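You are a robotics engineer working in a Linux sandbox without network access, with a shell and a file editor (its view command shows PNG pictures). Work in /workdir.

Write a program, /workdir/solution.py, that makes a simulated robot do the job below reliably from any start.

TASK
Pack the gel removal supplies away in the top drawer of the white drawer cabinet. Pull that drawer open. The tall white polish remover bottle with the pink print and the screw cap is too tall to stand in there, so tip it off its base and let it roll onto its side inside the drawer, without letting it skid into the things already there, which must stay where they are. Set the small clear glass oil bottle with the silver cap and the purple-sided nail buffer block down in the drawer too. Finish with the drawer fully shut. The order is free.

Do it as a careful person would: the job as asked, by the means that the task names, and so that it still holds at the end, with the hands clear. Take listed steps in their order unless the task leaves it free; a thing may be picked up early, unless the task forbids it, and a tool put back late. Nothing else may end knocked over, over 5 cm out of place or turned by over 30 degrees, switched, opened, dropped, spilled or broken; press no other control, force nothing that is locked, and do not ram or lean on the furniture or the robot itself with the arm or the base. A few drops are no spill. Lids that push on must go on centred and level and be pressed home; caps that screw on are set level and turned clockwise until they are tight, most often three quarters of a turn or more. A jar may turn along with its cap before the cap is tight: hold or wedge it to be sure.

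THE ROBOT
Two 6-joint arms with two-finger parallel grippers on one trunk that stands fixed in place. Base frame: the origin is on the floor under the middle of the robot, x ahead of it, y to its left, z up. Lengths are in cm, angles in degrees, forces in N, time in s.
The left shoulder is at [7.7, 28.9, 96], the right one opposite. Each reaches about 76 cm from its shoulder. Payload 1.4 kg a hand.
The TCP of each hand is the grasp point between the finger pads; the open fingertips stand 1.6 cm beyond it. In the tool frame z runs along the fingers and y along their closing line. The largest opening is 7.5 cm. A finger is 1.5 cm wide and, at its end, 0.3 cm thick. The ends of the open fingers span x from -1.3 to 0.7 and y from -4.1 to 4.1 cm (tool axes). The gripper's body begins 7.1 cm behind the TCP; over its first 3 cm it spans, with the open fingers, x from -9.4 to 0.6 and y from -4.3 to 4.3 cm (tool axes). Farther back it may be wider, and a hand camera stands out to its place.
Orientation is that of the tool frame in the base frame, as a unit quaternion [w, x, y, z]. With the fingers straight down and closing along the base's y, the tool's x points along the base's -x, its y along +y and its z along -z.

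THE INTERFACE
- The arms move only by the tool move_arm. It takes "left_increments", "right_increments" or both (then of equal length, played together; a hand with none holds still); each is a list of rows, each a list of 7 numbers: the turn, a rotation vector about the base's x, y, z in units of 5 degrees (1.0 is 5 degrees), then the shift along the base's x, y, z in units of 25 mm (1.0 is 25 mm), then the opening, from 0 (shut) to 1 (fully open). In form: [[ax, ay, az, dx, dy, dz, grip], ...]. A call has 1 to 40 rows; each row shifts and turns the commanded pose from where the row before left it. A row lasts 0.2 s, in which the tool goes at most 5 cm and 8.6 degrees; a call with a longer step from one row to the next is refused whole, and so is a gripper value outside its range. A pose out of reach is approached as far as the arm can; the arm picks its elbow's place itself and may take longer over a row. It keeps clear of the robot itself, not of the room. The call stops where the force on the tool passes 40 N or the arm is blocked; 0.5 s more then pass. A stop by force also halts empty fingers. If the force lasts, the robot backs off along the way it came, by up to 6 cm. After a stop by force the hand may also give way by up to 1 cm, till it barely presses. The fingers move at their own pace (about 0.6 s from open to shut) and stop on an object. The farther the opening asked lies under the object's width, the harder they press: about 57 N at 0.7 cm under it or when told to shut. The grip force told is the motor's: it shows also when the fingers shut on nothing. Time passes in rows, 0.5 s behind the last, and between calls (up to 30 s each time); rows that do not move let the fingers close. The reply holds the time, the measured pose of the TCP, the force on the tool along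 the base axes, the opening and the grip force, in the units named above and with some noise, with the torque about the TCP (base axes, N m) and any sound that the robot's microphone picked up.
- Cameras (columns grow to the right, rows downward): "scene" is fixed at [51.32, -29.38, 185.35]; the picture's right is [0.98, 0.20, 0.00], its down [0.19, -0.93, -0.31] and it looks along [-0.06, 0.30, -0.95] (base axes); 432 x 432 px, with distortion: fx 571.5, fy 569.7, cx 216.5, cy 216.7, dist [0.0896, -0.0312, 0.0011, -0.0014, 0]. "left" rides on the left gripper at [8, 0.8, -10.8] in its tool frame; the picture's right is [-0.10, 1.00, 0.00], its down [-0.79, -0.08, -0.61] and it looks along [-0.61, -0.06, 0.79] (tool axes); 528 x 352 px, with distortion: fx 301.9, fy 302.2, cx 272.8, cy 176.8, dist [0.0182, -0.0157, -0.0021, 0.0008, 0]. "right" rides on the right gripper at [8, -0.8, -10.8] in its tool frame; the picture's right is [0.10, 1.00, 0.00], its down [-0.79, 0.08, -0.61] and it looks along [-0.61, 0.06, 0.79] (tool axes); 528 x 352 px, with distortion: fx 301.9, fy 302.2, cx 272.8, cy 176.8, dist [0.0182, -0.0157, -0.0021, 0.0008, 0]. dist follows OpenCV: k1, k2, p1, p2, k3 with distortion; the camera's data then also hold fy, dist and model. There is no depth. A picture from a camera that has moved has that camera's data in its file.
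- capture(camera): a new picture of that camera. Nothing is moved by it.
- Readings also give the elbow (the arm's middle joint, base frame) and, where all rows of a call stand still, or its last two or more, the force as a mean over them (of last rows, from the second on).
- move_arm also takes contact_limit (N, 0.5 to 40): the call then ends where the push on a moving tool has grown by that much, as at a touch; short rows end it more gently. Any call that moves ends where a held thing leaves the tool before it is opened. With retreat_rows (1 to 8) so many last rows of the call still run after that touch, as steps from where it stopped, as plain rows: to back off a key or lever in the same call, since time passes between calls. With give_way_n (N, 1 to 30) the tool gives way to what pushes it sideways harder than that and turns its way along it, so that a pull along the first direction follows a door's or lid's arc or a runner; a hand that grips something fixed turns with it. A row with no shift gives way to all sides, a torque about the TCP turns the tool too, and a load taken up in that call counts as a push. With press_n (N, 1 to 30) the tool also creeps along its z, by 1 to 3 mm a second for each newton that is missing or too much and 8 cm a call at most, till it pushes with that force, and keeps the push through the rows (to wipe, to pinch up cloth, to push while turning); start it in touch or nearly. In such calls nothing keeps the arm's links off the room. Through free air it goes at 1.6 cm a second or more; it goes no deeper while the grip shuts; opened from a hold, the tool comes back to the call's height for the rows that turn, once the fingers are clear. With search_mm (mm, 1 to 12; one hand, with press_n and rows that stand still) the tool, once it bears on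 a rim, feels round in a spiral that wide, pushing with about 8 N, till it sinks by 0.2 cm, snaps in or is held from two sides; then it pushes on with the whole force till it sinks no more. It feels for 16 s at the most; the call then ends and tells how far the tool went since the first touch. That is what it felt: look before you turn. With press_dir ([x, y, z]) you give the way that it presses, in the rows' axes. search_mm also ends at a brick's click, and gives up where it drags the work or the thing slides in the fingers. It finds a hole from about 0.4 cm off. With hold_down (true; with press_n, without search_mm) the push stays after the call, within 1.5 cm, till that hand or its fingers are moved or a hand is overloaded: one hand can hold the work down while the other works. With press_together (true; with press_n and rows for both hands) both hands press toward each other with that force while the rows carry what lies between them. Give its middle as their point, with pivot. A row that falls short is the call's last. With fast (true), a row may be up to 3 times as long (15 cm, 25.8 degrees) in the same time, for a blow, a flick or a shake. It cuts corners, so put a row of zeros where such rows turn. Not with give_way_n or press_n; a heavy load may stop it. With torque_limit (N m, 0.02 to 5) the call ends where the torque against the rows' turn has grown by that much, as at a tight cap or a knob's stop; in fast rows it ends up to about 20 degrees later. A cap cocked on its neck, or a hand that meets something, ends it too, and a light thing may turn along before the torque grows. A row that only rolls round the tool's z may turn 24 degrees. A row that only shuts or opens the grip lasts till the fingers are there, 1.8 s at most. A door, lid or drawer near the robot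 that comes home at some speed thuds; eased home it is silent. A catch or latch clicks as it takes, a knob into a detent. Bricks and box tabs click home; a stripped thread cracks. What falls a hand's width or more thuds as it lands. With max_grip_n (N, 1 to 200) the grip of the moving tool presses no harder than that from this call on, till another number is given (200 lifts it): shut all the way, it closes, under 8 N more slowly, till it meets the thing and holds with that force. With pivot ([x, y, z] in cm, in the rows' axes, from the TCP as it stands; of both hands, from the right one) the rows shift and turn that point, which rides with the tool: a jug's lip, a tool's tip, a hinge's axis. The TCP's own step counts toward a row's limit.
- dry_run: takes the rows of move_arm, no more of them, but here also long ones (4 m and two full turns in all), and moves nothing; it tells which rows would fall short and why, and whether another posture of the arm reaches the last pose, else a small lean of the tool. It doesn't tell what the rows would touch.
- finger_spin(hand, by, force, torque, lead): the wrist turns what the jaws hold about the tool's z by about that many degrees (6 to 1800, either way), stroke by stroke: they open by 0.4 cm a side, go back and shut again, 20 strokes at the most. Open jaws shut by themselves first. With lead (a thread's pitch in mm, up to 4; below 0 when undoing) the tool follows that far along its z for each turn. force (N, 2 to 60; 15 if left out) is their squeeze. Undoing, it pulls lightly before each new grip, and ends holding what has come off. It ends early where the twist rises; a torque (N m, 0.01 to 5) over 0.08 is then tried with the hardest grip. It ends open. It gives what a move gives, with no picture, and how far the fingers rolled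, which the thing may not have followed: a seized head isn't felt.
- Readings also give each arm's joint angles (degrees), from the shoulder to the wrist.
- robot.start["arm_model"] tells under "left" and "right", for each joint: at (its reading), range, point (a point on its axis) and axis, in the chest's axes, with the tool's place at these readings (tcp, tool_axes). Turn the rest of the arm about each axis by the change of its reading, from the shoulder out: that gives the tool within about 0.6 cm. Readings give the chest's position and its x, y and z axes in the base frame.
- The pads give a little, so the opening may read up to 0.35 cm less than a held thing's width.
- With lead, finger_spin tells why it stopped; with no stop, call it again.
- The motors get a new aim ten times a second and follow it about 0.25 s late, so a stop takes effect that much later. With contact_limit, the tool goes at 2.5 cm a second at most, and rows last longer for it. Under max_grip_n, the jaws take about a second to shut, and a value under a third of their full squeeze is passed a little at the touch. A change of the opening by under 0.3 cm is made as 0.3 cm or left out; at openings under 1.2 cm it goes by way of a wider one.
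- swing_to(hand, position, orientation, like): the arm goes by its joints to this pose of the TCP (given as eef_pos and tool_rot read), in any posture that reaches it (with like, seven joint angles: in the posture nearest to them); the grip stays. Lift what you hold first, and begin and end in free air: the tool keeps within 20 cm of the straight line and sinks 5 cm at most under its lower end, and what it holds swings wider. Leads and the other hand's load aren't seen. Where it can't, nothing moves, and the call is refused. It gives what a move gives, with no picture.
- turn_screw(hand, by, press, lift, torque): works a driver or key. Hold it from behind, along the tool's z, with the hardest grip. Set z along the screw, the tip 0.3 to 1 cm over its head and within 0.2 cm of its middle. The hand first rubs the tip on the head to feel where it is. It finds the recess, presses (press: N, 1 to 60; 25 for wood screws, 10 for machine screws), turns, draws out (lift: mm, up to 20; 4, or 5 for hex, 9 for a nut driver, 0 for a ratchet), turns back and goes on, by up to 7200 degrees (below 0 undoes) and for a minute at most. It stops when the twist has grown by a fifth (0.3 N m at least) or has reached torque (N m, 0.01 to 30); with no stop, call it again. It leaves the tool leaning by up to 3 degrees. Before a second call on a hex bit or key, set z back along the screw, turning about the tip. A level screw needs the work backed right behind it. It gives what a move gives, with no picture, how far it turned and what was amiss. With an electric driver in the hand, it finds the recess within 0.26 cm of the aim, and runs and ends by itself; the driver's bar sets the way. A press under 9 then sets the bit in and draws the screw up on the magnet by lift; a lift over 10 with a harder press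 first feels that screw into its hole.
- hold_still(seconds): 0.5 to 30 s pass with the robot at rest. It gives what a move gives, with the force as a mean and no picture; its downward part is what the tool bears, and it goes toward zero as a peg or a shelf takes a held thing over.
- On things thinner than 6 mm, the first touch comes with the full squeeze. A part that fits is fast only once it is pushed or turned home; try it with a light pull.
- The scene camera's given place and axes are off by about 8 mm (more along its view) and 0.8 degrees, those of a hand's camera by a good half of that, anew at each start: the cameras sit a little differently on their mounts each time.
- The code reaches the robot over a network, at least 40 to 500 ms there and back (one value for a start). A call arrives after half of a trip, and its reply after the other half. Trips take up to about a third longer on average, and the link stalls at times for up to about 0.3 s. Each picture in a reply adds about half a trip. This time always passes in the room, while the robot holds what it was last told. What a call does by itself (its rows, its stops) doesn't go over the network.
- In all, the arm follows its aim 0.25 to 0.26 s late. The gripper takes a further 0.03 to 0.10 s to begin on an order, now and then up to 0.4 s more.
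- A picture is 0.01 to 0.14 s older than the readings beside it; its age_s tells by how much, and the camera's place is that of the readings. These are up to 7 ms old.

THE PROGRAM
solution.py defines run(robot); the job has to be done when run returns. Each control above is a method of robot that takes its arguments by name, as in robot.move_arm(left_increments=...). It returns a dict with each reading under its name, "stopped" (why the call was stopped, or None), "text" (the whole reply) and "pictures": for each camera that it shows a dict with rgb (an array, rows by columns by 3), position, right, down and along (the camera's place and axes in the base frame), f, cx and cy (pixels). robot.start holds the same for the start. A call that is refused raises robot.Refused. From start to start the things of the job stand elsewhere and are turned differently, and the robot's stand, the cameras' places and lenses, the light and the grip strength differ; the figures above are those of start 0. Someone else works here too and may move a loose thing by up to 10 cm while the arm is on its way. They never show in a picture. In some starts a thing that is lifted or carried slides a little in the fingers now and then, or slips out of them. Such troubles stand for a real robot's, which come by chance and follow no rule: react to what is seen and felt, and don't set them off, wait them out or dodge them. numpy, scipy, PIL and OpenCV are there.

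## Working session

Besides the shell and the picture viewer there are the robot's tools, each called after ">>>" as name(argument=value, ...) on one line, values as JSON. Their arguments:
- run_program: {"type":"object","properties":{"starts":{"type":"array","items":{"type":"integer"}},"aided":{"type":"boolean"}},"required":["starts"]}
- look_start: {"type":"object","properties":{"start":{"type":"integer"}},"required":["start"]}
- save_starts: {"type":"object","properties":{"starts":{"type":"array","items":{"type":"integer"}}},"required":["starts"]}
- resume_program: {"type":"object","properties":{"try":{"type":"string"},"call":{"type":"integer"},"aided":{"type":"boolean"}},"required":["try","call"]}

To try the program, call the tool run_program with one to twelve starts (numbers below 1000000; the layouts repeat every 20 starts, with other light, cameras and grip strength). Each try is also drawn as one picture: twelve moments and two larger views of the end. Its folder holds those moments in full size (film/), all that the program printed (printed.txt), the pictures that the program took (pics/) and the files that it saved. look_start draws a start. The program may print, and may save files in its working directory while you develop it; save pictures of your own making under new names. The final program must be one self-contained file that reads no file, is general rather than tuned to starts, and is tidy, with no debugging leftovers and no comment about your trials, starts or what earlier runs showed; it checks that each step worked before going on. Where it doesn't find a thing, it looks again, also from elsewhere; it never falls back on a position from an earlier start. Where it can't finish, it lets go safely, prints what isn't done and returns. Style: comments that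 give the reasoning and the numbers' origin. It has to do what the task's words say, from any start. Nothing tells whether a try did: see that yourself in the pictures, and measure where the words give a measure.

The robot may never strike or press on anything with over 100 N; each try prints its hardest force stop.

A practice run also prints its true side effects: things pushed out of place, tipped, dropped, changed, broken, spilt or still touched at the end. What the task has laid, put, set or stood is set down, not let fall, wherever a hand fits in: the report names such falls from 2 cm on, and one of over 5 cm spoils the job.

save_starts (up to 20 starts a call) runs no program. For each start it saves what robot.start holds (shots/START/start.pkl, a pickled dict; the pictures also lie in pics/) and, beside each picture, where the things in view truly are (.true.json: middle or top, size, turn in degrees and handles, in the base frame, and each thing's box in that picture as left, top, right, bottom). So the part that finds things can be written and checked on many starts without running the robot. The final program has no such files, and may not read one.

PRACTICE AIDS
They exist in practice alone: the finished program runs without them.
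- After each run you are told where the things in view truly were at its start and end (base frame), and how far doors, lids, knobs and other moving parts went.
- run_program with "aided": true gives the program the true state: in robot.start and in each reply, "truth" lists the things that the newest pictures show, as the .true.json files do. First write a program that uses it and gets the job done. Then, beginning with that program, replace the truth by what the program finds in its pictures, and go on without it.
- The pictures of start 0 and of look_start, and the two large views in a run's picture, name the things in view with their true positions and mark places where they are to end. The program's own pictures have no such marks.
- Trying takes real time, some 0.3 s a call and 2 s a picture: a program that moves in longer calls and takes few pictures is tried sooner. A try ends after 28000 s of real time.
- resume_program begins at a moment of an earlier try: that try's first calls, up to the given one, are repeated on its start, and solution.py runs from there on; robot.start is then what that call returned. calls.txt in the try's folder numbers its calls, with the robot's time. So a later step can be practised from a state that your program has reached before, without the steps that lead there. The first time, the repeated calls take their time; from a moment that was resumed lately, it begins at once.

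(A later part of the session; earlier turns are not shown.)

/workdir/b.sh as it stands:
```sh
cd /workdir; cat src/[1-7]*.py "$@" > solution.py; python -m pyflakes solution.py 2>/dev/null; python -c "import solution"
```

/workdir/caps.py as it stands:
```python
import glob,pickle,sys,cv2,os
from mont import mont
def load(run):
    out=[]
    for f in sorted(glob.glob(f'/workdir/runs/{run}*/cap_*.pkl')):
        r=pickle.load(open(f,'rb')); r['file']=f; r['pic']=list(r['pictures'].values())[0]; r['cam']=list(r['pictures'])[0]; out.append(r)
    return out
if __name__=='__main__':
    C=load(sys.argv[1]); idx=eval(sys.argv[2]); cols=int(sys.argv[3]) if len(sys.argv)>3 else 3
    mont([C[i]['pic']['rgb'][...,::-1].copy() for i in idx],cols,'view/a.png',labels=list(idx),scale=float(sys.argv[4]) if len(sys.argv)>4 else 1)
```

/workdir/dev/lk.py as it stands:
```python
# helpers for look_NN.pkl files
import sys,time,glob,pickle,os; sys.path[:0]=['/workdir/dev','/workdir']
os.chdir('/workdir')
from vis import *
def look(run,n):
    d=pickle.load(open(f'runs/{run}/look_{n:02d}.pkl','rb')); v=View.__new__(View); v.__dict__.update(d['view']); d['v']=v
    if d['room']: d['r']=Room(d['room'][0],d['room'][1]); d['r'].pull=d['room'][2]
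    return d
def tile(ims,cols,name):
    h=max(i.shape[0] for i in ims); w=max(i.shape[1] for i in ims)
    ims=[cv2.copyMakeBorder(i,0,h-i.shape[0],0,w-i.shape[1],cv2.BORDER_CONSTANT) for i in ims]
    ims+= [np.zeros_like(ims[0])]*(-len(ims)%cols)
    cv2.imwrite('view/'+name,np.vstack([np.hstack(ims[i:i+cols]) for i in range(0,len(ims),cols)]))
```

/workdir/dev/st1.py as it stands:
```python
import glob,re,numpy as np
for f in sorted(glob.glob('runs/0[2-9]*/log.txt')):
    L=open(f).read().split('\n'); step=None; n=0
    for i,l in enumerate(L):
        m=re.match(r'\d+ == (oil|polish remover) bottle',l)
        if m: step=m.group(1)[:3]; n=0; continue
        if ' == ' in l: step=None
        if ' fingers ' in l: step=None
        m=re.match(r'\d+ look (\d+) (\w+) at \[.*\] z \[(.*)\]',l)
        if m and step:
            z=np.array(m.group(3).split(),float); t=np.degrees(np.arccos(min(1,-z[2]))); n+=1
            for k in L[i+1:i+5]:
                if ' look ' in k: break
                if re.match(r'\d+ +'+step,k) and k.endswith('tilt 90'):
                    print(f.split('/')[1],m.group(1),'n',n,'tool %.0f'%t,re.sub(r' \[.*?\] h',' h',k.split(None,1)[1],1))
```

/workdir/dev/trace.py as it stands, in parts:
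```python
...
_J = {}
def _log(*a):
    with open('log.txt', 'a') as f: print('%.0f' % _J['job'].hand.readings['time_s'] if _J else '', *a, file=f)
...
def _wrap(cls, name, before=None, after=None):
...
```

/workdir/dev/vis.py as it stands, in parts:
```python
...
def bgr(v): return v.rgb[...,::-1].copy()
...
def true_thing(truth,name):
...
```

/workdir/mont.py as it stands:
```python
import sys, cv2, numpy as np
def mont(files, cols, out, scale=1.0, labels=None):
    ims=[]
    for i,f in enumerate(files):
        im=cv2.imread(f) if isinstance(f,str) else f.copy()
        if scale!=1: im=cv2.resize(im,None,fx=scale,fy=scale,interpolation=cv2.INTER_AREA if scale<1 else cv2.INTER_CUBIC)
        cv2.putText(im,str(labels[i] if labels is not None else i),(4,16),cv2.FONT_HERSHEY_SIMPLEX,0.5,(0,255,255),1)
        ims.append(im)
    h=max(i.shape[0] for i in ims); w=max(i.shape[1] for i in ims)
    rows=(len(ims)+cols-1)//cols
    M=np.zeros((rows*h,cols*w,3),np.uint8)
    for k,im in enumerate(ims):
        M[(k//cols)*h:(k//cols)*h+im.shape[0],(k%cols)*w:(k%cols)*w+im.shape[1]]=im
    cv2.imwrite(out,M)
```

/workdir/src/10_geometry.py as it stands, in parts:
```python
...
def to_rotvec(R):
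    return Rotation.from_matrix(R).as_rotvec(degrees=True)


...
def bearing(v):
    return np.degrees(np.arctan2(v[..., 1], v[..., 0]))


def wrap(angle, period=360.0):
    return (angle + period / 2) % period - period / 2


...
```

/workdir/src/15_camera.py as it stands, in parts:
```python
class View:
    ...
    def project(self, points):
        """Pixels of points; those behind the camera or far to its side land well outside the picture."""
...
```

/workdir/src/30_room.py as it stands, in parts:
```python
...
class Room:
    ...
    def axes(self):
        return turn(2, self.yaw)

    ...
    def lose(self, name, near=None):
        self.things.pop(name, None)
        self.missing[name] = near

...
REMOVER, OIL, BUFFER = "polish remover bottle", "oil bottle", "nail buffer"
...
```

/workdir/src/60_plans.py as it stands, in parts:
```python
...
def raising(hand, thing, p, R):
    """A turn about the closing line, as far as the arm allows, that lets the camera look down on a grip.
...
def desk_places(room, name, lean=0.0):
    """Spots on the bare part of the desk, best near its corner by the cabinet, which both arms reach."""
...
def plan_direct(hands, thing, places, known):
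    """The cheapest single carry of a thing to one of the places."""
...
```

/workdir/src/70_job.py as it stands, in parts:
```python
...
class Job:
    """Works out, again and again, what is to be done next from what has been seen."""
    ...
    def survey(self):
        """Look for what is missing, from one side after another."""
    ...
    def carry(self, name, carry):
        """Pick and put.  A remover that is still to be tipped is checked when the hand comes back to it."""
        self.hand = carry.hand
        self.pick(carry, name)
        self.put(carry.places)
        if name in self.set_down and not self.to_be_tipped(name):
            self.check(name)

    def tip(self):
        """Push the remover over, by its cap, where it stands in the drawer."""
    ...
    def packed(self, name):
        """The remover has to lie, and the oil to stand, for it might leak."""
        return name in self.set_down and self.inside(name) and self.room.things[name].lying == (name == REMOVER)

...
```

```bash
cd /workdir && python dev/chk.py 049; python dev/st1.py 2>/dev/null | grep ^049 | cut -c1-140; for s in 157 158 161 162; do echo "== $s"; cut -c1-150 runs/049_start$s/log.txt | sed 's/{.*//' | grep -A14 "PRINT.*\(slipped\|held thing\)" | grep -v "contents\|seen\|planned in" | head -14; done
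```

```text
49_start143 moved [0.1 0.1 0.1] pol [28.5  9.6] t90 cut [22.4  1.4] t0 nai [24.9 -5.3] t0 ang 14
49_start151 moved [0. 0. 0.] pol [30.   4.7] t90 cut [33.8 -4.2] t0 nai [25.3 -5.6] t0 ang -2
49_start152 moved [0. 0. 0.] pol [30.6  8.6] t90 cut [33.4 -1.2] t0 nai [25.7 -5.8] t0 ang 18
49_start153 moved [0. 0. 0.] pol [30.9  9.1] t90 cut [23.   1.6] t0 nai [26.8 -6.1] t0 ang -16
49_start154 moved [0.2 0.1 0.2] pol [31.3  9.6] t90 cut [24.1  2.2] t0 nai [26.1 -5.9] t0 ang -8
49_start156 moved [0. 0. 0.] pol [30.8 11.7] t90 cut [22.8  2.8] t0 nai [27.  -5.8] t0 ang 0
49_start157 moved [0. 0. 0.] pol [30.7  8.5] t90 cut [32.4 -1. ] t0 nai [24.5 -5.4] t0 ang 3
49_start158 moved [0. 0. 0.] pol [29.4  7.9] t90 cut [31.3 -4.6] t0 nai [22.9 -1.5] t0 ang -9
49_start159 moved [0. 0. 0.] pol [31.7  6.3] t90 cut [33.5 -2.5] t0 nai [26.1 -5.6] t0 ang -1
49_start160 moved [0. 0. 0.] pol [30.3 11.3] t90 cut [23.9  0. ] t0 nai [28.9 -6.8] t0 ang 9
49_start161 moved [0. 0. 0.] pol [30.3  6.9] t90 cut [32. -3.] t0 nai [24.9 -5.8] t0 ang 6
49_start162 moved [0. 0. 0.] pol [30.   5.8] t90 cut [34.3 -6.3] t0 nai [26.5 -5.9] t0 ang -15
049_start157 20 n 1 tool 11 oil 0.39 ok h 3.5 yaw -111 sight 1.00 err [-0.51 -0.63 -0.11] tilt 90
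049_start157 21 n 2 tool 11 oil 0.42 ok h 3.5 yaw -110 sight 1.00 err [-0.4  -0.68 -0.17] tilt 90
== 157
346 PRINT oil bottle: it slipped out of the fingers
348 == FAILED oil bottle cpu 3 pull 36.9 
348 == looking
357 look 19 left at [-40.34  32.46 104.39] z [ 0.32 -0.09 -0.94]
357    pol 0.45 ok [-5.52  8.93 58.74] h 4.8 yaw 3 sight 1.00 err [-0.17  0.82 -0.16] tilt 90
357    nai 0.46 ok [-11.94  -4.72  57.1 ] h 1.3 yaw 163 sight 1.00 err [-0.39  1.07 -0.1 ] tilt 0
357    oil 0.36 ok [-22.74  26.36  77.71] h 3.5 yaw -108 sight 1.00 err [-0.39 -0.45  0.01] tilt 90
357 == done looking cpu 3 pull 36.9 
357 plan oil bottle cost 2.9 ('left', array([ 0.05,  0.17, -0.98]), np.float64(3.5), 'lean', 0, 'z', 80)
357 == oil bottle
371 look 20 left at [-22.75  25.4   87.07] z [ 0.06  0.18 -0.98]
371    pol 0.46 ok [-5.69  8.82 58.8 ] h 4.8 yaw 3 sight 0.84 err [-0.33  0.72 -0.1 ] tilt 90
371    oil 0.39 ok [-22.85  26.18  77.59] h 3.5 yaw -111 sight 1.00 err [-0.51 -0.63 -0.11] tilt 90
== 158
348 PRINT oil bottle: the left arm was stopped: stopped in row 12 (left hand): the held thing left the tool; the commanded pose is now the measured on
353 == FAILED oil bottle cpu 4 pull 36.7 
353 == looking
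357 look 17 left at [-42.32  48.71 101.07] z [ 0.5   0.   -0.87]
357    pol 0.30 no [-7.88  8.32 58.87] h 4.8 yaw -10 sight 1.00 err [-1.51  0.39 -0.03] tilt 90
357    nai 0.47 ok [-14.85  -0.28  57.25] h 1.3 yaw -1 sight 0.88 err [-2.04  1.23  0.05] tilt 0
357    oil 0.45 ok [-17.04  49.51  79.42] h 7.2 yaw 74 sight 1.00 err [ 0.09 -0.16 -0.18] tilt 0
357 == done looking cpu 3 pull 36.7 
357 plan oil bottle cost 2.6 ('left', array([ 0.,  0., -1.]), np.float64(3.5), 'lean', 0, 'z', 80)
357 == oil bottle
368 look 18 left at [-17.    49.66  87.52] z [-0.  0. -1.]
368    oil 0.38 ok [-17.05  49.85  79.27] h 7.2 yaw 77 sight 1.00 err [ 0.08  0.18 -0.33] tilt 0
372 look 19 left at [-17.08  49.81  82.42] z [-0. -0. -1.]
== 161
260 PRINT nail buffer: the right arm was stopped: stopped in row 9 (right hand): the held thing left the tool; the commanded pose is now the measured 
264 == FAILED nail buffer cpu 6 pull 36.4 
264 == looking
268 look 13 right at [-37.41  16.98 101.78] z [ 0.48  0.14 -0.87]
268    oil 0.40 ok [-14.42  56.61  79.93] h 7.2 yaw -3 sight 1.00 err [1.77 2.3  0.33] tilt 0
268    pol 0.41 ok [-5.32  7.17 58.84] h 4.8 yaw 5 sight 0.64 err [ 0.47  0.7  -0.06] tilt 90
268    nai 0.50 ok [-14.44  30.28  76.68] h 1.3 yaw 13 sight 1.00 err [0.99 1.47 0.08] tilt 0
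268 == done looking cpu 3 pull 36.4 
268 plan oil bottle cost 4.3 ('left', array([ 0.,  0., -1.]), np.float64(3.5), 'lean', 0, 'z', 80)
268 plan nail buffer cost 2.9 ('left', array([ 0.08,  0.02, -1.  ]), np.float64(2.7), 'lean', 0, 'z', 77)
268 plan nail buffer cost 5.5 ('left', array([ 0.08,  0.02, -1.  ]), np.float64(2.7), 'lean', 0, 'z', 77)
268 plan oil bottle cost 3.1 ('left', array([ 0.,  0., -1.]), np.float64(3.5), 'lean', 0, 'z', 80)
268 == nail buffer
== 162
340 PRINT oil bottle: it slipped out of the fingers
342   SEND left stopped in row 5 (left hand): the held thing left the tool; the commanded pose is now the measured one ['stopped in row 5 (left hand):
342 == FAILED oil bottle cpu 5 pull 37.3 
342 == looking
346 look 17 left at [-35.96  38.99 104.7 ] z [ 0.34  0.   -0.94]
346    pol 0.43 ok [-8.2   5.47 58.89] h 4.8 yaw -14 sight 1.00 err [-1.32 -0.4  -0.01] tilt 90
346    nai 0.48 ok [-11.94  -5.84  57.13] h 1.3 yaw 121 sight 1.00 err [-1.73  0.01 -0.07] tilt 0
346    oil 0.51 ok [-17.21  36.99  79.86] h 7.2 yaw -6 sight 1.00 err [-0.74 -0.33  0.26] tilt 0
346 == done looking cpu 3 pull 37.3 
346 plan oil bottle cost 3.7 ('left', array([ 0., -0., -1.]), np.float64(3.5), 'lean', 0, 'z', 80)
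346 == oil bottle
356 look 18 left at [-17.27  37.04  87.77] z [ 0. -0. -1.]
356    pol 0.51 ok [-7.73  5.43 58.98] h 4.8 yaw -14 sight 1.00 err [-0.85 -0.45  0.08] tilt 90
```

```bash
cd /workdir
cat > dev/lay.py <<'E'

# ---- practice hook: lay the oil on the desk first, to try the recovery
_next = Job.next_step
def _lay(s):
    rng = np.random.default_rng(int(abs(s.room.origin[0]) * 1e4) % 100000)
    for b in rng.permutation(np.arange(-180, 180, 30)):
        pl = desk_places(s.room, OIL, 90)
        pl.cost = np.where(np.abs(wrap(bearing(pl.axes[:, :, 2]) - b)) < 5, pl.cost, np.inf)
        c = plan_direct(s.hands, s.room.things[OIL], pl, {})
        if c.hand and c.cost < 14:
            _log('LAY bearing', b, 'cost %.1f' % c.cost)
            s.carry(OIL, c)
            s.room.lose(OIL, s.room.things[OIL].centre)
            return
def _next_step(s):
    if not _J.get('laid') and not s.room.missing and s.packed(REMOVER):
        _J['laid'] = True
        return 'laying', lambda: _lay(s)
    return _next(s)
Job.next_step = _next_step
_wrap(None, 'raising', after=lambda r, dt, h, t, p, R: t.lying and _log('RAISED by', to_rotvec(r)[1].round(), 'from', -np.degrees(np.arcsin(R[2, 0])).round()))
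E
sh b.sh dev/trace.py dev/lay.py
```

```text
(no output)
```

>>> run_program(starts=[163,164,165,166,167,168,169,170], aided=true)

```text
start 163: the program ran to its end; ended at 468 s after 168 calls; force stops 0; side effects: none; picture: runs/050_start163/film.png
truly, at the start (base frame, cm): top drawer middle [78.5, -8.0, 58.9], slid to 0.0 (shut 0.0, open 41.5); polish remover bottle middle [49.9, 44.3, 82.6], turned -180.0 degrees; cuticle oil bottle middle [43.0, 44.6, 78.6], turned -90.0 degrees; nail buffer middle [43.4, 23.7, 76.6], turned 134.0 degrees; lid middle [49.9, 44.3, 88.7], turned -180.0 degrees; oil brush cap middle [43.0, 44.6, 80.2], turned -90.0 degrees; lint-free wipe middle [61.9, 36.1, 76.1], its own corners [[59.3, 39.9, 76.1], [58.6, 33.9, 76.2], [64.5, 32.4, 76.1], [65.1, 38.4, 76.2]], 100% lying open; desk towel middle [64.9, 24.1, 76.3], its own corners [[59.6, 29.6, 76.1], [59.4, 29.1, 76.3], [59.6, 29.0, 76.5], [60.0, 29.4, 76.6]], 28% lying open
truly, at the end (base frame, cm): top drawer middle [78.5, -8.0, 58.9], slid to 0.0 (shut 0.0, open 41.5); cuticle oil bottle middle [41.2, 51.1, 77.7], turned 179.0 degrees; nail buffer middle [81.4, -6.9, 57.2], turned 151.0 degrees; oil brush cap middle [39.6, 51.1, 77.7], turned 180.0 degrees; lint-free wipe middle [61.9, 36.1, 76.1], its own corners [[59.3, 39.9, 76.1], [58.6, 33.9, 76.2], [64.5, 32.4, 76.1], [65.1, 38.4, 76.2]], 100% lying open; lint-free wipe middle [63.5, 44.8, 76.1], its own corners [[59.7, 47.4, 76.1], [61.2, 41.5, 76.1], [67.2, 42.1, 76.1], [65.8, 48.0, 76.1]], 100% lying open; swatch stick middle [65.5, 60.3, 76.5], turned 86.0 degrees; desk towel middle [64.9, 24.1, 76.3], its own corners [[59.6, 29.6, 76.1], [59.4, 29.1, 76.3], [59.6, 29.0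, 76.5], [60.0, 29.4, 76.6]], 28% lying open; sanding bit middle [71.3, 32.5, 77.6], turned to 0.0 degrees (shut 0.0, open 360.0); swatch tray middle [68.0, 60.5, 76.4], turned -90.0 degrees; swatch stick middle [68.2, 60.5, 76.5], turned 91.0 degrees
truly, parts that move: top drawer slides from 0 (shut) to 415 (open) mm: 0 at the start, 0 to 311.3 on the way, 0 at the end; second drawer slides from 0 (shut) to 415 (open) mm: 0 at the start, 0 to 0 on the way, 0 at the end; sanding bit turns from 0 (shut) to 360 (open) degrees: 0 at the start, 0 to 0 on the way, 0 at the end; third drawer slides from 0 (shut) to 415 (open) mm: 0 at the start, 0 to 0 on the way, 0 at the end; fourth drawer slides from 0 (shut) to 415 (open) mm: 0 at the start, 0 to 0 on the way, 0 at the end
The oil bottle isn't to be found.
Not done: the oil bottle isn't packed as it should be.

start 164: the program ran to its end; ended at 1137 s after 366 calls; force stops 0; side effects: none; picture: runs/050_start164/film.png
truly, at the start (base frame, cm): top drawer middle [83.5, -13.0, 58.9], slid to 0.0 (shut 0.0, open 41.5); polish remover bottle middle [56.2, 29.3, 82.6], turned -92.0 degrees; cuticle oil bottle middle [48.0, 32.2, 78.6], turned -90.0 degrees; nail buffer middle [39.7, 21.6, 76.6], turned -158.0 degrees; oil brush cap middle [48.0, 32.2, 80.2], turned -90.0 degrees; lid middle [56.2, 29.3, 88.7], turned -92.0 degrees
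truly, at the end (base frame, cm): top drawer middle [83.5, -13.0, 58.9], slid to 0.0 (shut 0.0, open 41.5); polish remover bottle middle [94.1, -7.6, 58.9], turned -95.0 degrees; cuticle oil bottle middle [98.6, -16.8, 59.1], turned 0.0 degrees; lint-free wipe middle [68.5, 39.8, 76.1], its own corners [[64.7, 42.4, 76.1], [66.1, 36.5, 76.1], [72.2, 37.2, 76.1], [70.8, 43.0, 76.1]], 100% lying open; lint-free wipe middle [66.9, 31.1, 76.1], its own corners [[64.2, 34.9, 76.1], [63.6, 28.9, 76.2], [69.5, 27.4, 76.1], [70.1, 33.4, 76.2]], 100% lying open; swatch stick middle [70.5, 55.3, 76.5], turned 86.0 degrees
truly, parts that move: top drawer slides from 0 (shut) to 415 (open) mm: 0 at the start, 0 to 366.8 on the way, 0 at the end; second drawer slides from 0 (shut) to 415 (open) mm: 0 at the start, 0 to 0 on the way, 0 at the end; third drawer slides from 0 (shut) to 415 (open) mm: 0 at the start, 0 to 0 on the way, 0 at the end; fourth drawer slides from 0 (shut) to 415 (open) mm: 0 at the start, 0 to 0 on the way, 0 at the end; sanding bit turns from 0 (shut) to 360 (open) degrees: 0 at the start, 0 to 0 on the way, 0 at the end
oil bottle: it doesn't show as it was
oil bottle: it doesn't show as it was
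oil bottle: it doesn't show as it was
oil bottle: it doesn't show as it was
oil bottle: it doesn't show as it was
All three things are in the drawer, and it is shut.

start 165: the program ran to its end; ended at 708 s after 215 calls; force stops 0; side effects: none; picture: runs/050_start165/film.png
truly, at the start (base frame, cm): top drawer middle [83.5, -8.0, 58.9], slid to 0.0 (shut 0.0, open 41.5); polish remover bottle middle [46.4, 21.1, 82.6], turned -38.0 degrees; cuticle oil bottle middle [54.3, 33.0, 78.6], turned -90.0 degrees; nail buffer middle [46.5, 31.5, 76.6], turned -93.0 degrees; lid middle [46.4, 21.1, 88.7], turned -38.0 degrees; oil brush cap middle [54.3, 33.0, 80.2], turned -90.0 degrees; desk towel middle [69.9, 24.1, 76.3], its own corners [[64.6, 29.6, 76.1], [64.4, 29.1, 76.3], [64.6, 29.0, 76.5], [65.0, 29.5, 76.6]], 28% lying open; lint-free wipe middle [66.9, 36.1, 76.1], its own corners [[64.2, 39.9, 76.1], [63.6, 33.9, 76.2], [69.5, 32.4, 76.1], [70.1, 38.4, 76.2]], 100% lying open
truly, at the end (base frame, cm): top drawer middle [83.4, -8.0, 58.9], slid to 0.05 (shut 0.0, open 41.5); cuticle oil bottle middle [97.8, -12.8, 59.1], turned 61.0 degrees; lint-free wipe middle [66.9, 36.1, 76.1], its own corners [[64.2, 39.9, 76.1], [63.6, 33.9, 76.2], [69.5, 32.4, 76.1], [70.1, 38.4, 76.2]], 100% lying open; lint-free wipe middle [68.5, 44.8, 76.1], its own corners [[64.7, 47.4, 76.1], [66.1, 41.5, 76.1], [72.2, 42.2, 76.1], [70.8, 48.0, 76.1]], 100% lying open
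truly, parts that move: top drawer slides from 0 (shut) to 415 (open) mm: 0 at the start, 0 to 368 on the way, 0.5 at the end; second drawer slides from 0 (shut) to 415 (open) mm: 0 at the start, 0 to 0 on the way, 0 at the end; third drawer slides from 0 (shut) to 415 (open) mm: 0 at the start, 0 to 0 on the way, 0 at the end; fourth drawer slides from 0 (shut) to 415 (open) mm: 0 at the start, 0 to 0 on the way, 0 at the end; sanding bit turns from 0 (shut) to 360 (open) degrees: 0 at the start, 0 to 0 on the way, 0 at the end
oil bottle: it doesn't show as it was
All three things are in the drawer, and it is shut.

start 166: the program ran to its end; ended at 662 s after 216 calls; force stops 0; side effects: none; picture: runs/050_start166/film.png
truly, at the start (base frame, cm): top drawer middle [83.5, -13.0, 58.9], slid to 0.0 (shut 0.0, open 41.5); polish remover bottle middle [56.2, 15.3, 82.6], turned -146.0 degrees; cuticle oil bottle middle [48.0, 24.3, 78.6], turned -90.0 degrees; nail buffer middle [46.6, 18.9, 76.6], turned -95.0 degrees; lid middle [56.2, 15.3, 88.7], turned -146.0 degrees; oil brush cap middle [48.0, 24.3, 80.2], turned -90.0 degrees
truly, at the end (base frame, cm): top drawer middle [83.5, -13.0, 58.9], slid to 0.0 (shut 0.0, open 41.5); polish remover bottle middle [95.5, -4.7, 58.9], turned -99.0 degrees; cuticle oil bottle middle [95.9, -14.1, 59.1], turned 29.0 degrees; nail buffer middle [90.3, -18.0, 57.2], turned -58.0 degrees; lint-free wipe middle [68.5, 39.8, 76.1], its own corners [[64.7, 42.4, 76.1], [66.2, 36.5, 76.1], [72.2, 37.1, 76.1], [70.8, 43.0, 76.1]], 100% lying open; lint-free wipe middle [66.9, 31.1, 76.1], its own corners [[64.3, 34.9, 76.1], [63.6, 28.9, 76.2], [69.5, 27.4, 76.1], [70.1, 33.4, 76.2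]], 100% lying open
truly, parts that move: top drawer slides from 0 (shut) to 415 (open) mm: 0 at the start, 0 to 364.6 on the way, 0 at the end; second drawer slides from 0 (shut) to 415 (open) mm: 0 at the start, 0 to 0 on the way, 0 at the end; third drawer slides from 0 (shut) to 415 (open) mm: 0 at the start, 0 to 0 on the way, 0 at the end; fourth drawer slides from 0 (shut) to 415 (open) mm: 0 at the start, 0 to 0 on the way, 0 at the end; sanding bit turns from 0 (shut) to 360 (open) degrees: 0 at the start, 0 to 0 on the way, 0 at the end
oil bottle: it doesn't show as it was
oil bottle: it doesn't show as it was
oil bottle: it doesn't show as it was
All three things are in the drawer, and it is shut.

start 167: the program ran to its end; ended at 600 s after 177 calls; force stops 0; side effects: none; picture: runs/050_start167/film.png
truly, at the start (base frame, cm): top drawer middle [83.5, -8.0, 58.9], slid to 0.0 (shut 0.0, open 41.5); polish remover bottle middle [54.1, 24.6, 82.6], turned 136.0 degrees; cuticle oil bottle middle [55.3, 33.0, 78.6], turned -90.0 degrees; nail buffer middle [41.9, 32.8, 76.6], turned 45.0 degrees; lid middle [54.1, 24.6, 88.7], turned 136.0 degrees; oil brush cap middle [55.3, 33.0, 80.2], turned -90.0 degrees
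truly, at the end (base frame, cm): top drawer middle [83.5, -8.0, 58.9], slid to 0.0 (shut 0.0, open 41.5); polish remover bottle middle [93.1, -2.0, 58.9], turned 72.0 degrees; cuticle oil bottle middle [96.7, -13.9, 59.1], turned 150.0 degrees; nail buffer middle [88.0, -8.0, 57.2], turned 74.0 degrees; lint-free wipe middle [66.9, 36.1, 76.1], its own corners [[64.2, 39.9, 76.1], [63.6, 33.9, 76.2], [69.5, 32.4, 76.1], [70.1, 38.4, 76.2]], 100% lying open; lint-free wipe middle [68.5, 44.8, 76.1], its own corners [[64.7, 47.4, 76.1], [66.1, 41.5, 76.1], [72.2, 42.2, 76.1], [70.8, 48.0, 76.1]], 100% lying open
truly, parts that move: top drawer slides from 0 (shut) to 415 (open) mm: 0 at the start, 0 to 359 on the way, 0 at the end; second drawer slides from 0 (shut) to 415 (open) mm: 0 at the start, 0 to 0 on the way, 0 at the end; third drawer slides from 0 (shut) to 415 (open) mm: 0 at the start, 0 to 0 on the way, 0 at the end; fourth drawer slides from 0 (shut) to 415 (open) mm: 0 at the start, 0 to 0 on the way, 0 at the end; sanding bit turns from 0 (shut) to 360 (open) degrees: 0 at the start, 0 to 0 on the way, 0 at the end
oil bottle: it doesn't show as it was
All three things are in the drawer, and it is shut.

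start 168: the program ran to its end; ended at 505 s after 171 calls; force stops 0; side effects: none; picture: runs/050_start168/film.png
truly, at the start (base frame, cm): top drawer middle [83.5, -13.0, 58.9], slid to 0.0 (shut 0.0, open 41.5); polish remover bottle middle [54.1, 17.7, 82.6], turned 171.0 degrees; cuticle oil bottle middle [48.0, 33.4, 78.6], turned -90.0 degrees; nail buffer middle [39.9, 32.6, 76.6], turned 151.0 degrees; lid middle [54.1, 17.7, 88.7], turned 171.0 degrees; oil brush cap middle [48.0, 33.4, 80.2], turned -90.0 degrees
truly, at the end (base frame, cm): top drawer middle [83.4, -13.0, 58.9], slid to 0.04 (shut 0.0, open 41.5); cuticle oil bottle middle [87.2, -12.4, 59.1], turned 44.0 degrees; lint-free wipe middle [68.5, 39.8, 76.1], its own corners [[64.7, 42.4, 76.1], [66.2, 36.5, 76.1], [72.2, 37.1, 76.1], [70.8, 43.0, 76.1]], 100% lying open; lint-free wipe middle [66.9, 31.1, 76.1], its own corners [[64.3, 34.9, 76.1], [63.6, 28.9, 76.2], [69.5, 27.4, 76.1], [70.1, 33.4, 76.2]], 100% lying open; swatch stick middle [70.5, 55.3, 76.5], turned 86.0 degrees
truly, parts that move: top drawer slides from 0 (shut) to 415 (open) mm: 0 at the start, 0 to 346.4 on the way, 0.4 at the end; second drawer slides from 0 (shut) to 415 (open) mm: 0 at the start, 0 to 0 on the way, 0 at the end; third drawer slides from 0 (shut) to 415 (open) mm: 0 at the start, 0 to 0 on the way, 0 at the end; sanding bit turns from 0 (shut) to 360 (open) degrees: 0 at the start, 0 to 0 on the way, 0 at the end; fourth drawer slides from 0 (shut) to 415 (open) mm: 0 at the start, 0 to 0 on the way, 0 at the end
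All three things are in the drawer, and it is shut.

start 169: the program ran to its end; ended at 531 s after 198 calls; force stops 0; side effects: none; picture: runs/050_start169/film.png
truly, at the start (base frame, cm): top drawer middle [83.5, -8.0, 58.9], slid to 0.0 (shut 0.0, open 41.5); polish remover bottle middle [38.9, 45.2, 82.6], turned -96.0 degrees; cuticle oil bottle middle [48.0, 47.5, 78.6], turned -90.0 degrees; nail buffer middle [44.0, 29.0, 76.6], turned 145.0 degrees; lid middle [38.9, 45.2, 88.7], turned -96.0 degrees; oil brush cap middle [48.0, 47.5, 80.2], turned -90.0 degrees; lint-free wipe middle [66.9, 36.1, 76.1], its own corners [[64.3, 39.9, 76.1], [63.6, 33.9, 76.2], [69.5, 32.4, 76.1], [70.1, 38.4, 76.2]], 100% lying open; desk towel middle [69.9, 24.1, 76.3], its own corners [[64.6, 29.6, 76.1], [64.4, 29.1, 76.3], [64.6, 29.0, 76.5], [65.0, 29.4, 76.6]], 28% lying open
truly, at the end (base frame, cm): top drawer middle [83.5, -8.0, 58.9], slid to 0.01 (shut 0.0, open 41.5); cuticle oil bottle middle [46.8, 44.6, 77.7], turned 178.0 degrees; nail buffer middle [90.1, -14.6, 57.2], turned -87.0 degrees; oil brush cap middle [45.2, 44.6, 77.7], turned 179.0 degrees; lint-free wipe middle [66.9, 36.1, 76.1], its own corners [[64.3, 39.9, 76.1], [63.6, 33.9, 76.2], [69.5, 32.4, 76.1], [70.1, 38.4, 76.2]], 100% lying open; lint-free wipe middle [68.5, 44.8, 76.1], its own corners [[64.7, 47.4, 76.1], [66.2, 41.5, 76.1], [72.2, 42.1, 76.1], [70.8, 48.0, 76.1]], 100% lying open
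truly, parts that move: top drawer slides from 0 (shut) to 415 (open) mm: 0 at the start, 0 to 347 on the way, 0.1 at the end; second drawer slides from 0 (shut) to 415 (open) mm: 0 at the start, 0 to 0 on the way, 0 at the end; sanding bit turns from 0 (shut) to 360 (open) degrees: 0 at the start, 0 to 0 on the way, 0 at the end; third drawer slides from 0 (shut) to 415 (open) mm: 0 at the start, 0 to 0 on the way, 0 at the end; fourth drawer slides from 0 (shut) to 415 (open) mm: 0 at the start, 0 to 0 on the way, 0 at the end
The oil bottle isn't to be found.
Not done: the oil bottle isn't packed as it should be.

start 170: the program ran to its end; ended at 618 s after 208 calls; force stops 0; side effects: none; picture: runs/050_start170/film.png
truly, at the start (base frame, cm): top drawer middle [83.5, -18.0, 58.9], slid to 0.0 (shut 0.0, open 41.5); polish remover bottle middle [47.0, 9.9, 82.6], turned -20.0 degrees; cuticle oil bottle middle [48.0, 36.0, 78.6], turned -90.0 degrees; nail buffer middle [42.3, 18.7, 76.6], turned -162.0 degrees; lid middle [47.0, 9.9, 88.7], turned -20.0 degrees; oil brush cap middle [48.0, 36.0, 80.2], turned -90.0 degrees
truly, at the end (base frame, cm): top drawer middle [83.5, -18.0, 58.9], slid to 0.0 (shut 0.0, open 41.5); polish remover bottle middle [94.4, -6.7, 58.9], turned -81.0 degrees; cuticle oil bottle middle [91.4, -25.4, 59.1], turned 89.0 degrees; lint-free wipe middle [68.5, 34.8, 76.1], its own corners [[64.7, 37.4, 76.1], [66.2, 31.5, 76.1], [72.2, 32.1, 76.1], [70.8, 38.0, 76.1]], 100% lying open; lint-free wipe middle [66.9, 26.1, 76.1], its own corners [[64.2, 29.9, 76.1], [63.6, 23.9, 76.2], [69.5, 22.4, 76.1], [70.1, 28.4, 76.2]], 100% lying open
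truly, parts that move: top drawer slides from 0 (shut) to 415 (open) mm: 0 at the start, 0 to 363.7 on the way, 0 at the end; second drawer slides from 0 (shut) to 415 (open) mm: 0 at the start, 0 to 0 on the way, 0 at the end; third drawer slides from 0 (shut) to 415 (open) mm: 0 at the start, 0 to 0 on the way, 0 at the end; fourth drawer slides from 0 (shut) to 415 (open) mm: 0 at the start, 0 to 0 on the way, 0 at the end; sanding bit turns from 0 (shut) to 360 (open) degrees: 0 at the start, 0 to 0 on the way, 0 at the end
All three things are in the drawer, and it is shut.
```

```bash
cd /workdir && for s in 163 169 164 166 165 167; do echo "== $s"; sed -n '/LAY bearing/,$p' runs/050_start$s/log.txt | sed 's/{.*//' | grep "LAY\|RAISED\|PRINT\| oil 0\|== oil\|== looking\|look .* at" | awk '/ look /{l=$2" "$3" "$4" z "$(NF-2)" "$(NF-1)" "$NF; next} /oil 0/{sub(/\[[^]]*\]/,""); print l, $0; next} {print}' | sed 's/  */ /g' | cut -c1-120 | head -22; done
```

```text
== 163
164 LAY bearing -180 cost 1.6
look 10 left z [-0.02 0.33 -0.94] 177 oil 0.49 ok h 7.2 yaw -3 sight 1.00 err [ 0.56 -0.4 -0.23] tilt 0
look 11 left z 0.02 0.34 -0.94] 181 oil 0.51 ok h 7.2 yaw -1 sight 1.00 err [ 0.47 -0.12 0.29] tilt 0
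210 == looking
look 12 left z 0.16 -0.05 -0.99] 214 oil 0.21 no h 7.2 yaw 20 sight 1.00 err [ 0.25 -0.79 1.74] tilt 90
look 13 left z 0.5 -0.12 -0.86] 220 oil 0.28 no h 7.2 yaw 5 sight 1.00 err [ 0.33 -0.49 1.89] tilt 90
look 14 left z 0.15 -0.05 -0.99] 225 oil 0.25 no h 7.2 yaw 5 sight 1.00 err [ 0.87 -0.06 1.62] tilt 90
look 17 left z 0.48 -0.13 -0.87] 249 oil 0.20 no h 7.2 yaw -9 sight 1.00 err [ 19.5 -12.73 1.62] tilt 90
look 18 left z 0.14 0.12 -0.98] 254 oil 0.26 no h 7.2 yaw 3 sight 1.00 err [ 0.87 -0.1 1.53] tilt 90
look 20 left z 0.13 0.12 -0.98] 264 oil 0.29 no h 3.5 yaw 178 sight 1.00 err [-1. 0.4 -0.08] tilt 90
look 21 right z 0.08 0.15 -0.99] 272 oil 0.21 no h 7.2 yaw 26 sight 0.65 err [ -6.8 -69.16 -17.26] tilt 90
look 22 right z 0.56 0.31 -0.77] 280 oil 0.34 ok h 3.5 yaw 179 sight 1.00 err [-0.53 3.72 0.47] tilt 90
look 24 left z 0.17 0.05 -0.98] 295 oil 0.35 ok h 3.5 yaw -179 sight 1.00 err [-1. 0.01 0.16] tilt 90
look 25 left z 0.13 -0.12 -0.98] 301 oil 0.23 no h 3.5 yaw -87 sight 0.55 err [ 2.3 -1.25 -0.89] tilt 90
look 26 left z 0.35 0.01 -0.94] 306 oil 0.32 no h 7.2 yaw 1 sight 1.00 err [0.7 0.23 2.42] tilt 90
look 27 left z -0.01 -1. ] 313 oil 0.22 no h 7.2 yaw -3 sight 1.00 err [ -5.88 -47.32 -17.43] tilt 90
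look 29 left z 0.62 -0.16 -0.77] 326 oil 0.33 ok h 3.5 yaw -177 sight 1.00 err [-0.29 -0.15 -0.33] tilt 90
look 30 left z 0.49 0.13 -0.86] 332 oil 0.34 ok h 7.2 yaw 3 sight 1.00 err [0.22 0.18 1.99] tilt 90
look 31 left z 0.49 -0.13 -0.86] 337 oil 0.28 no h 7.2 yaw 7 sight 1.00 err [ 0.68 -0.29 1.61] tilt 90
look 32 left z 0.49 -0.01 -0.87] 343 oil 0.35 ok h 7.2 yaw 0 sight 1.00 err [0.2 0.2 1.95] tilt 90
364 PRINT The oil bottle isn't to be found.
468 PRINT Not done: the oil bottle isn't packed as it should be.
== 169
185 LAY bearing -180 cost 1.5
look 14 left z 0. 0.34 -0.94] 197 oil 0.52 ok h 7.2 yaw -2 sight 1.00 err [ 0.09 0.05 -0.5 ] tilt 0
look 15 left z 0.01 0.34 -0.94] 200 oil 0.52 ok h 7.2 yaw -1 sight 1.00 err [-0. 0.28 0.28] tilt 0
231 == looking
look 16 left z 0.51 0.01 -0.86] 235 oil 0.35 ok h 7.2 yaw -1 sight 1.00 err [-0.88 0.02 2. ] tilt 90
look 17 left z 0.5 -0. -0.86] 241 oil 0.31 no h 7.2 yaw -4 sight 1.00 err [-0.03 -0.03 1.66] tilt 90
look 18 left z 0.49 -0. -0.87] 247 oil 0.33 ok h 7.2 yaw 2 sight 1.00 err [-0.46 0. 1.87] tilt 90
look 21 left z 0.5 -0. -0.87] 267 oil 0.21 no h 7.2 yaw -8 sight 1.00 err [18.45 -6.42 1.76] tilt 90
look 22 left z 0.45 0.25 -0.86] 273 oil 0.31 no h 3.5 yaw 176 sight 1.00 err [-0.69 0.28 -0.31] tilt 90
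look 23 left z 0.28 0.17 -0.94] 278 oil 0.30 no h 7.2 yaw -1 sight 1.00 err [ 1.17 -0.53 1.7 ] tilt 90
look 24 left z 0.44 0.25 -0.86] 282 oil 0.31 no h 3.5 yaw 176 sight 1.00 err [-0.8 0.5 -0.25] tilt 90
look 26 left z 0.43 0.25 -0.86] 302 oil 0.28 no h 7.2 yaw 0 sight 0.85 err [1.7 1.3 0.87] tilt 90
look 27 left z 0.43 0.25 -0.87] 307 oil 0.34 ok h 3.5 yaw -179 sight 1.00 err [-0.71 0.6 -0.36] tilt 90
look 28 left z 0.34 -0. -0.94] 315 oil 0.32 no h 7.2 yaw -0 sight 1.00 err [-0.13 0.69 2.36] tilt 90
look 29 left z 0.17 -0.05 -0.98] 320 oil 0.33 ok h 7.2 yaw -2 sight 0.88 err [0.12 0.1 2.23] tilt 90
look 30 left z 0.34 0. -0.94] 326 oil 0.31 no h 3.5 yaw -178 sight 1.00 err [-1.33 0.3 -0.22] tilt 90
look 32 left z 0.49 -0.13 -0.86] 339 oil 0.20 no h 3.5 yaw 178 sight 0.62 err [ 2.54 -55.38 -18.96] tilt 90
look 33 left z 0.62 -0.17 -0.77] 345 oil 0.34 ok h 3.5 yaw -177 sight 1.00 err [-0.6 -0.09 -0.47] tilt 90
look 34 left z 0.5 0.01 -0.87] 352 oil 0.34 ok h 7.2 yaw 2 sight 1.00 err [-0.77 0.07 1.99] tilt 90
look 35 left z 0.51 -0.01 -0.86] 357 oil 0.31 no h 7.2 yaw -2 sight 1.00 err [ 0.04 -0.03 1.58] tilt 90
look 36 left z 0.49 -0. -0.87] 363 oil 0.34 ok h 7.2 yaw 3 sight 1.00 err [-0.35 -0.03 1.76] tilt 90
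look 38 left z 0.5 -0.01 -0.87] 378 oil 0.20 no h 7.2 yaw 69 sight 0.62 err [10.72 6.87 1.65] tilt 90
== 164
160 LAY bearing -180 cost 1.5
look 9 left z [-0. -0.34 -0.94] 171 oil 0.44 ok h 7.2 yaw -1 sight 1.00 err [-0.15 -0.28 0.46] tilt 0
look 10 left z 0. -0.34 -0.94] 175 oil 0.48 ok h 7.2 yaw -1 sight 1.00 err [-0.05 -0.3 0.31] tilt 0
206 == looking
look 11 left z 0.45 0.24 -0.86] 212 oil 0.29 no h 3.5 yaw 178 sight 1.00 err [-2.03 -0.09 0.02] tilt 90
look 12 left z 0.47 -0.13 -0.88] 217 oil 0.34 ok h 3.5 yaw 178 sight 1.00 err [-1.41 0.3 -0.22] tilt 90
look 13 left z 0.32 0.09 -0.94] 223 oil 0.33 ok h 3.5 yaw 179 sight 1.00 err [-1.88 0.24 -0.35] tilt 90
look 16 left z 0.48 -0.13 -0.87] 245 oil 0.20 no h 7.2 yaw 9 sight 1.00 err [18.75 0.82 2.11] tilt 90
look 17 left z 0.44 0.25 -0.86] 250 oil 0.28 no h 3.5 yaw 179 sight 1.00 err [-2.1 -0.2 0.04] tilt 90
look 18 left z 0.16 0.05 -0.99] 256 oil 0.30 no h 7.2 yaw -7 sight 0.87 err [ 1.08 -0.36 1.6 ] tilt 90
look 19 left z 0.44 0.25 -0.86] 262 oil 0.34 ok h 3.5 yaw 178 sight 1.00 err [-0.81 0.56 -0.33] tilt 90
look 21 right z 0.46 0.45 -0.76] 279 oil 0.36 ok h 3.5 yaw 178 sight 0.95 err [-0.82 0.52 0.31] tilt 90
look 24 right z 0.25 0.43 -0.87] 385 oil 0.33 ok h 3.5 yaw 175 sight 0.97 err [-0.81 0.21 0.37] tilt 90
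look 25 right z 0.23 0.44 -0.87] 389 oil 0.31 no h 7.2 yaw 8 sight 1.00 err [1.66 2.23 1.35] tilt 90
427 == oil bottle
427 RAISED by 33.0 from 55.0
look 27 left z 0.38 -0.01 -0.93] 443 oil 0.32 ok h 3.5 yaw 179 sight 0.96 err [-0.93 -0.01 -0.45] tilt 90
look 28 left z 0.37 -0. -0.93] 448 oil 0.33 ok h 7.2 yaw -1 sight 1.00 err [0.82 0.07 1.14] tilt 90
448 PRINT oil bottle: it doesn't show as it was
452 == looking
look 29 left z 0.45 0.25 -0.86] 456 oil 0.30 no h 3.5 yaw 178 sight 1.00 err [-2.16 -0.06 0.02] tilt 90
look 30 left z 0.46 -0.13 -0.88] 461 oil 0.34 ok h 3.5 yaw 178 sight 1.00 err [-1.43 0.3 -0.22] tilt 90
== 166
163 LAY bearing -150 cost 3.7
look 10 left z [-0.02 -0.34 -0.94] 175 oil 0.43 ok h 7.2 yaw -0 sight 1.00 err [ 0.03 -0.13 0.37] tilt 0
look 11 left z [-0. -0.34 -0.94] 178 oil 0.44 ok h 7.2 yaw -2 sight 1.00 err [ 0.04 -0.14 0.29] tilt 0
207 == looking
look 12 left z 0.34 0. -0.94] 211 oil 0.36 ok h 3.5 yaw -150 sight 1.00 err [-1.19 -0.22 -0.11] tilt 90
look 15 right z 0.25 0.44 -0.86] 312 oil 0.31 no h 3.5 yaw -153 sight 1.00 err [-0.9 1.55 0.25] tilt 90
look 16 right z 0.25 0.44 -0.86] 316 oil 0.32 no h 3.5 yaw -151 sight 1.00 err [-1.22 0.8 0.59] tilt 90
358 == oil bottle
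358 RAISED by 28.0 from 50.0
look 18 left z 0.33 0.18 -0.93] 375 oil 0.30 no h 3.5 yaw -152 sight 1.00 err [-1.03 -0.54 -0.04] tilt 90
375 PRINT oil bottle: it doesn't show as it was
378 == looking
look 19 left z 0.49 0.13 -0.86] 382 oil 0.33 ok h 7.2 yaw 28 sight 1.00 err [-0.05 0.35 1.9 ] tilt 90
look 20 left z 0.33 0. -0.95] 387 oil 0.34 ok h 3.5 yaw -149 sight 1.00 err [-1.11 -0.4 0.09] tilt 90
look 21 left z 0.33 0.09 -0.94] 392 oil 0.37 ok h 3.5 yaw -150 sight 1.00 err [-1.28 -0.18 -0.18] tilt 90
392 == oil bottle
392 RAISED by 33.0 from 55.0
look 22 left z 0.33 0.19 -0.92] 405 oil 0.30 no h 3.5 yaw -151 sight 1.00 err [-0.89 -0.48 -0.15] tilt 90
405 PRINT oil bottle: it doesn't show as it was
409 == looking
look 23 left z 0.13 0.12 -0.98] 412 oil 0.26 no h 3.5 yaw -151 sight 1.00 err [-0.59 -0.63 -0.4 ] tilt 90
look 24 left z 0.43 0.24 -0.87] 416 oil 0.26 no h 7.2 yaw 29 sight 1.00 err [ 0.64 -0.09 1.79] tilt 90
== 165
152 LAY bearing -180 cost 2.8
look 9 left z 0.01 0.34 -0.94] 163 oil 0.50 ok h 7.2 yaw 1 sight 1.00 err [-0.03 -0.03 0.41] tilt 0
look 10 left z [-0. 0.34 -0.94] 167 oil 0.51 ok h 7.2 yaw 1 sight 1.00 err [ 0.12 -0.01 0.56] tilt 0
196 == looking
look 11 left z 0.3 0.18 -0.94] 202 oil 0.33 ok h 7.2 yaw 1 sight 1.00 err [-0.22 0.61 1.98] tilt 90
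look 12 left z 0.33 -0.1 -0.94] 208 oil 0.28 no h 7.2 yaw -2 sight 1.00 err [0.43 0.12 1.91] tilt 90
look 13 left z 0.29 0.17 -0.94] 214 oil 0.33 ok h 7.2 yaw 1 sight 1.00 err [-0.24 0.72 2.23] tilt 90
look 15 left z 0.48 0.13 -0.87] 228 oil 0.21 no h 7.2 yaw 51 sight 0.55 err [ 8.97 -29.76 0.98] tilt 90
look 16 left z 0.48 0.13 -0.87] 234 oil 0.20 no h 7.2 yaw -9 sight 1.00 err [18.38 -9.41 1.84] tilt 90
look 17 left z 0.31 0.17 -0.94] 239 oil 0.27 no h 3.5 yaw 179 sight 1.00 err [-1.15 0.95 -0.28] tilt 90
look 18 left z 0.42 0.25 -0.87] 244 oil 0.29 no h 3.5 yaw 176 sight 0.93 err [-0.56 0.69 0.1 ] tilt 90
look 19 left z 0.29 0.17 -0.94] 250 oil 0.28 no h 3.5 yaw 179 sight 1.00 err [-1.24 0.96 -0.22] tilt 90
look 21 left z 0.43 0.25 -0.87] 269 oil 0.28 no h 7.2 yaw -2 sight 0.83 err [0.83 0.15 1.69] tilt 90
look 23 left z 0.34 -0.09 -0.94] 280 oil 0.36 ok h 3.5 yaw 179 sight 1.00 err [-1.75 0.4 -0.02] tilt 90
280 == oil bottle
280 RAISED by 0.0 from 20.0
look 24 left z 0.34 -0.01 -0.94] 313 oil 0.35 ok h 3.5 yaw 178 sight 1.00 err [-1.16 0.36 0.1 ] tilt 90
look 25 left z 0.34 -0.02 -0.94] 317 oil 0.33 ok h 3.5 yaw 179 sight 1.00 err [-1.02 0.3 0.09] tilt 90
346 == oil bottle
346 RAISED by 0.0 from -20.0
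look 26 left z 0.17 0.3 -0.94] 383 oil 0.41 ok h 7.2 yaw 61 sight 1.00 err [ 0.18 -0.16 2.11] tilt 90
383 PRINT oil bottle: it doesn't show as it was
== 167
169 LAY bearing -150 cost 7.0
look 10 left z 0.02 0.34 -0.94] 182 oil 0.53 ok h 7.2 yaw 0 sight 1.00 err [ 0.09 -0.26 -0.19] tilt 0
look 11 left z [-0.01 0.34 -0.94] 187 oil 0.52 ok h 7.2 yaw 1 sight 1.00 err [0.11 0.18 0.19] tilt 0
219 == looking
look 12 left z 0.36 0.01 -0.93] 224 oil 0.34 ok h 3.5 yaw -149 sight 1.00 err [-0.8 -0.45 0.37] tilt 90
look 13 left z 0.33 -0. -0.94] 229 oil 0.35 ok h 3.5 yaw -149 sight 1.00 err [-0.55 -0.21 0.19] tilt 90
look 14 left z 0.34 0.08 -0.94] 234 oil 0.38 ok h 3.5 yaw -150 sight 1.00 err [-0.78 0.63 0.08] tilt 90
234 == oil bottle
234 RAISED by 0.0 from 0.0
look 15 left z 0. -1. ] 268 oil 0.34 ok h 7.2 yaw 29 sight 1.00 err [0.69 0.58 1.8 ] tilt 90
268 PRINT oil bottle: it doesn't show as it was
273 == looking
look 16 left z 0.33 0.01 -0.94] 276 oil 0.34 ok h 3.5 yaw -150 sight 1.00 err [-0.75 -0.56 0.32] tilt 90
look 17 left z 0.33 -0.01 -0.94] 281 oil 0.36 ok h 3.5 yaw -149 sight 1.00 err [-0.58 -0.22 0.26] tilt 90
look 18 left z 0.34 0.09 -0.94] 287 oil 0.39 ok h 3.5 yaw -150 sight 1.00 err [-0.82 0.68 0.14] tilt 90
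287 == oil bottle
287 RAISED by 0.0 from 10.0
look 19 left z 0.16 0.09 -0.98] 320 oil 0.34 ok h 3.5 yaw -152 sight 0.99 err [-0.82 -0.35 0.24] tilt 90
look 20 left z 0.15 0.08 -0.99] 325 oil 0.35 ok h 3.5 yaw -152 sight 1.00 err [-0.83 -0.39 0.27] tilt 90
look 21 left z 0.41 -0.4 -0.82] 387 oil 0.32 no h 3.5 yaw -95 sight 1.00 err [ 0.28 -0.57 0.56] tilt 90
look 22 left z 0.38 -0.43 -0.82] 391 oil 0.34 ok h 7.2 yaw -3 sight 1.00 err [0.31 1.21 2.5 ] tilt 90
435 == oil bottle
```

```bash
cd /workdir/dev && grep -n "def true_thing" -A14 vis.py; cat > s31.py <<'E'
from lk import *
ims=[]
for a in sys.argv[1:]:
    run,n=a.split(','); name=OIL
    d=look(run,int(n)); t=true_thing(d['truth'],name); v=d['v']
    c=v.project(t.centre); r=int(v.focal[0]/np.linalg.norm(t.centre-v.eye)*6.5)
    im=cv2.copyMakeBorder(bgr(v),200,200,200,200,cv2.BORDER_CONSTANT); x,y=(c+200).astype(int)
    ims.append(cv2.resize(im[y-r:y+r,x-r:x+r],(260,260),interpolation=cv2.INTER_CUBIC))
tile(ims,4,'a.png')
E
python s31.py 050_start163,12 050_start163,13 050_start163,20 050_start163,24 050_start169,16 050_start169,22 050_start164,27 050_start164,28 050_start166,18 050_start166,22 050_start165,26 050_start167,15
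```

```text
34:def true_thing(truth,name):
35-    g=lambda n:next((t for t in truth if t['name']==n and (n!='nail buffer' or abs(t['size'][1]-2.7)<.01)),None)
36-    t=g(TN[name])
37-    if t is None: return None
38-    c=np.array(t['centre'])
39-    if t['tilt']>45:
40-        lid=g('lid' if name==REMOVER else 'oil brush cap')
41-        a=bearing(np.array(lid['centre'])-c) if lid and name!=BUFFER else t['yaw']+90
42-        return Thing(name,c,turn(2,a)@turn(1,90))
43-    return Thing(name,[c[0],c[1],t['foot_top_z'][0]+SIZE[name][2]/2],turn(2,t['yaw']))
44-def crop(view,thing,k=3,half=60,draw=True):
45-    im=cv2.resize(bgr(view),None,fx=k,fy=k,interpolation=cv2.INTER_CUBIC)
46-    if draw: dmodel(im,view,MODELS[thing.name],thing.centre,thing.axes,k=k)
47-    x,y=np.clip((view.project(thing.centre)*k),0,[im.shape[1]-1,im.shape[0]-1]).astype(int); h=int(half*k)
48-    return cv2.copyMakeBorder(im,h,h,h,h,cv2.BORDER_CONSTANT)[y:y+2*h,x:x+2*h].copy()
```

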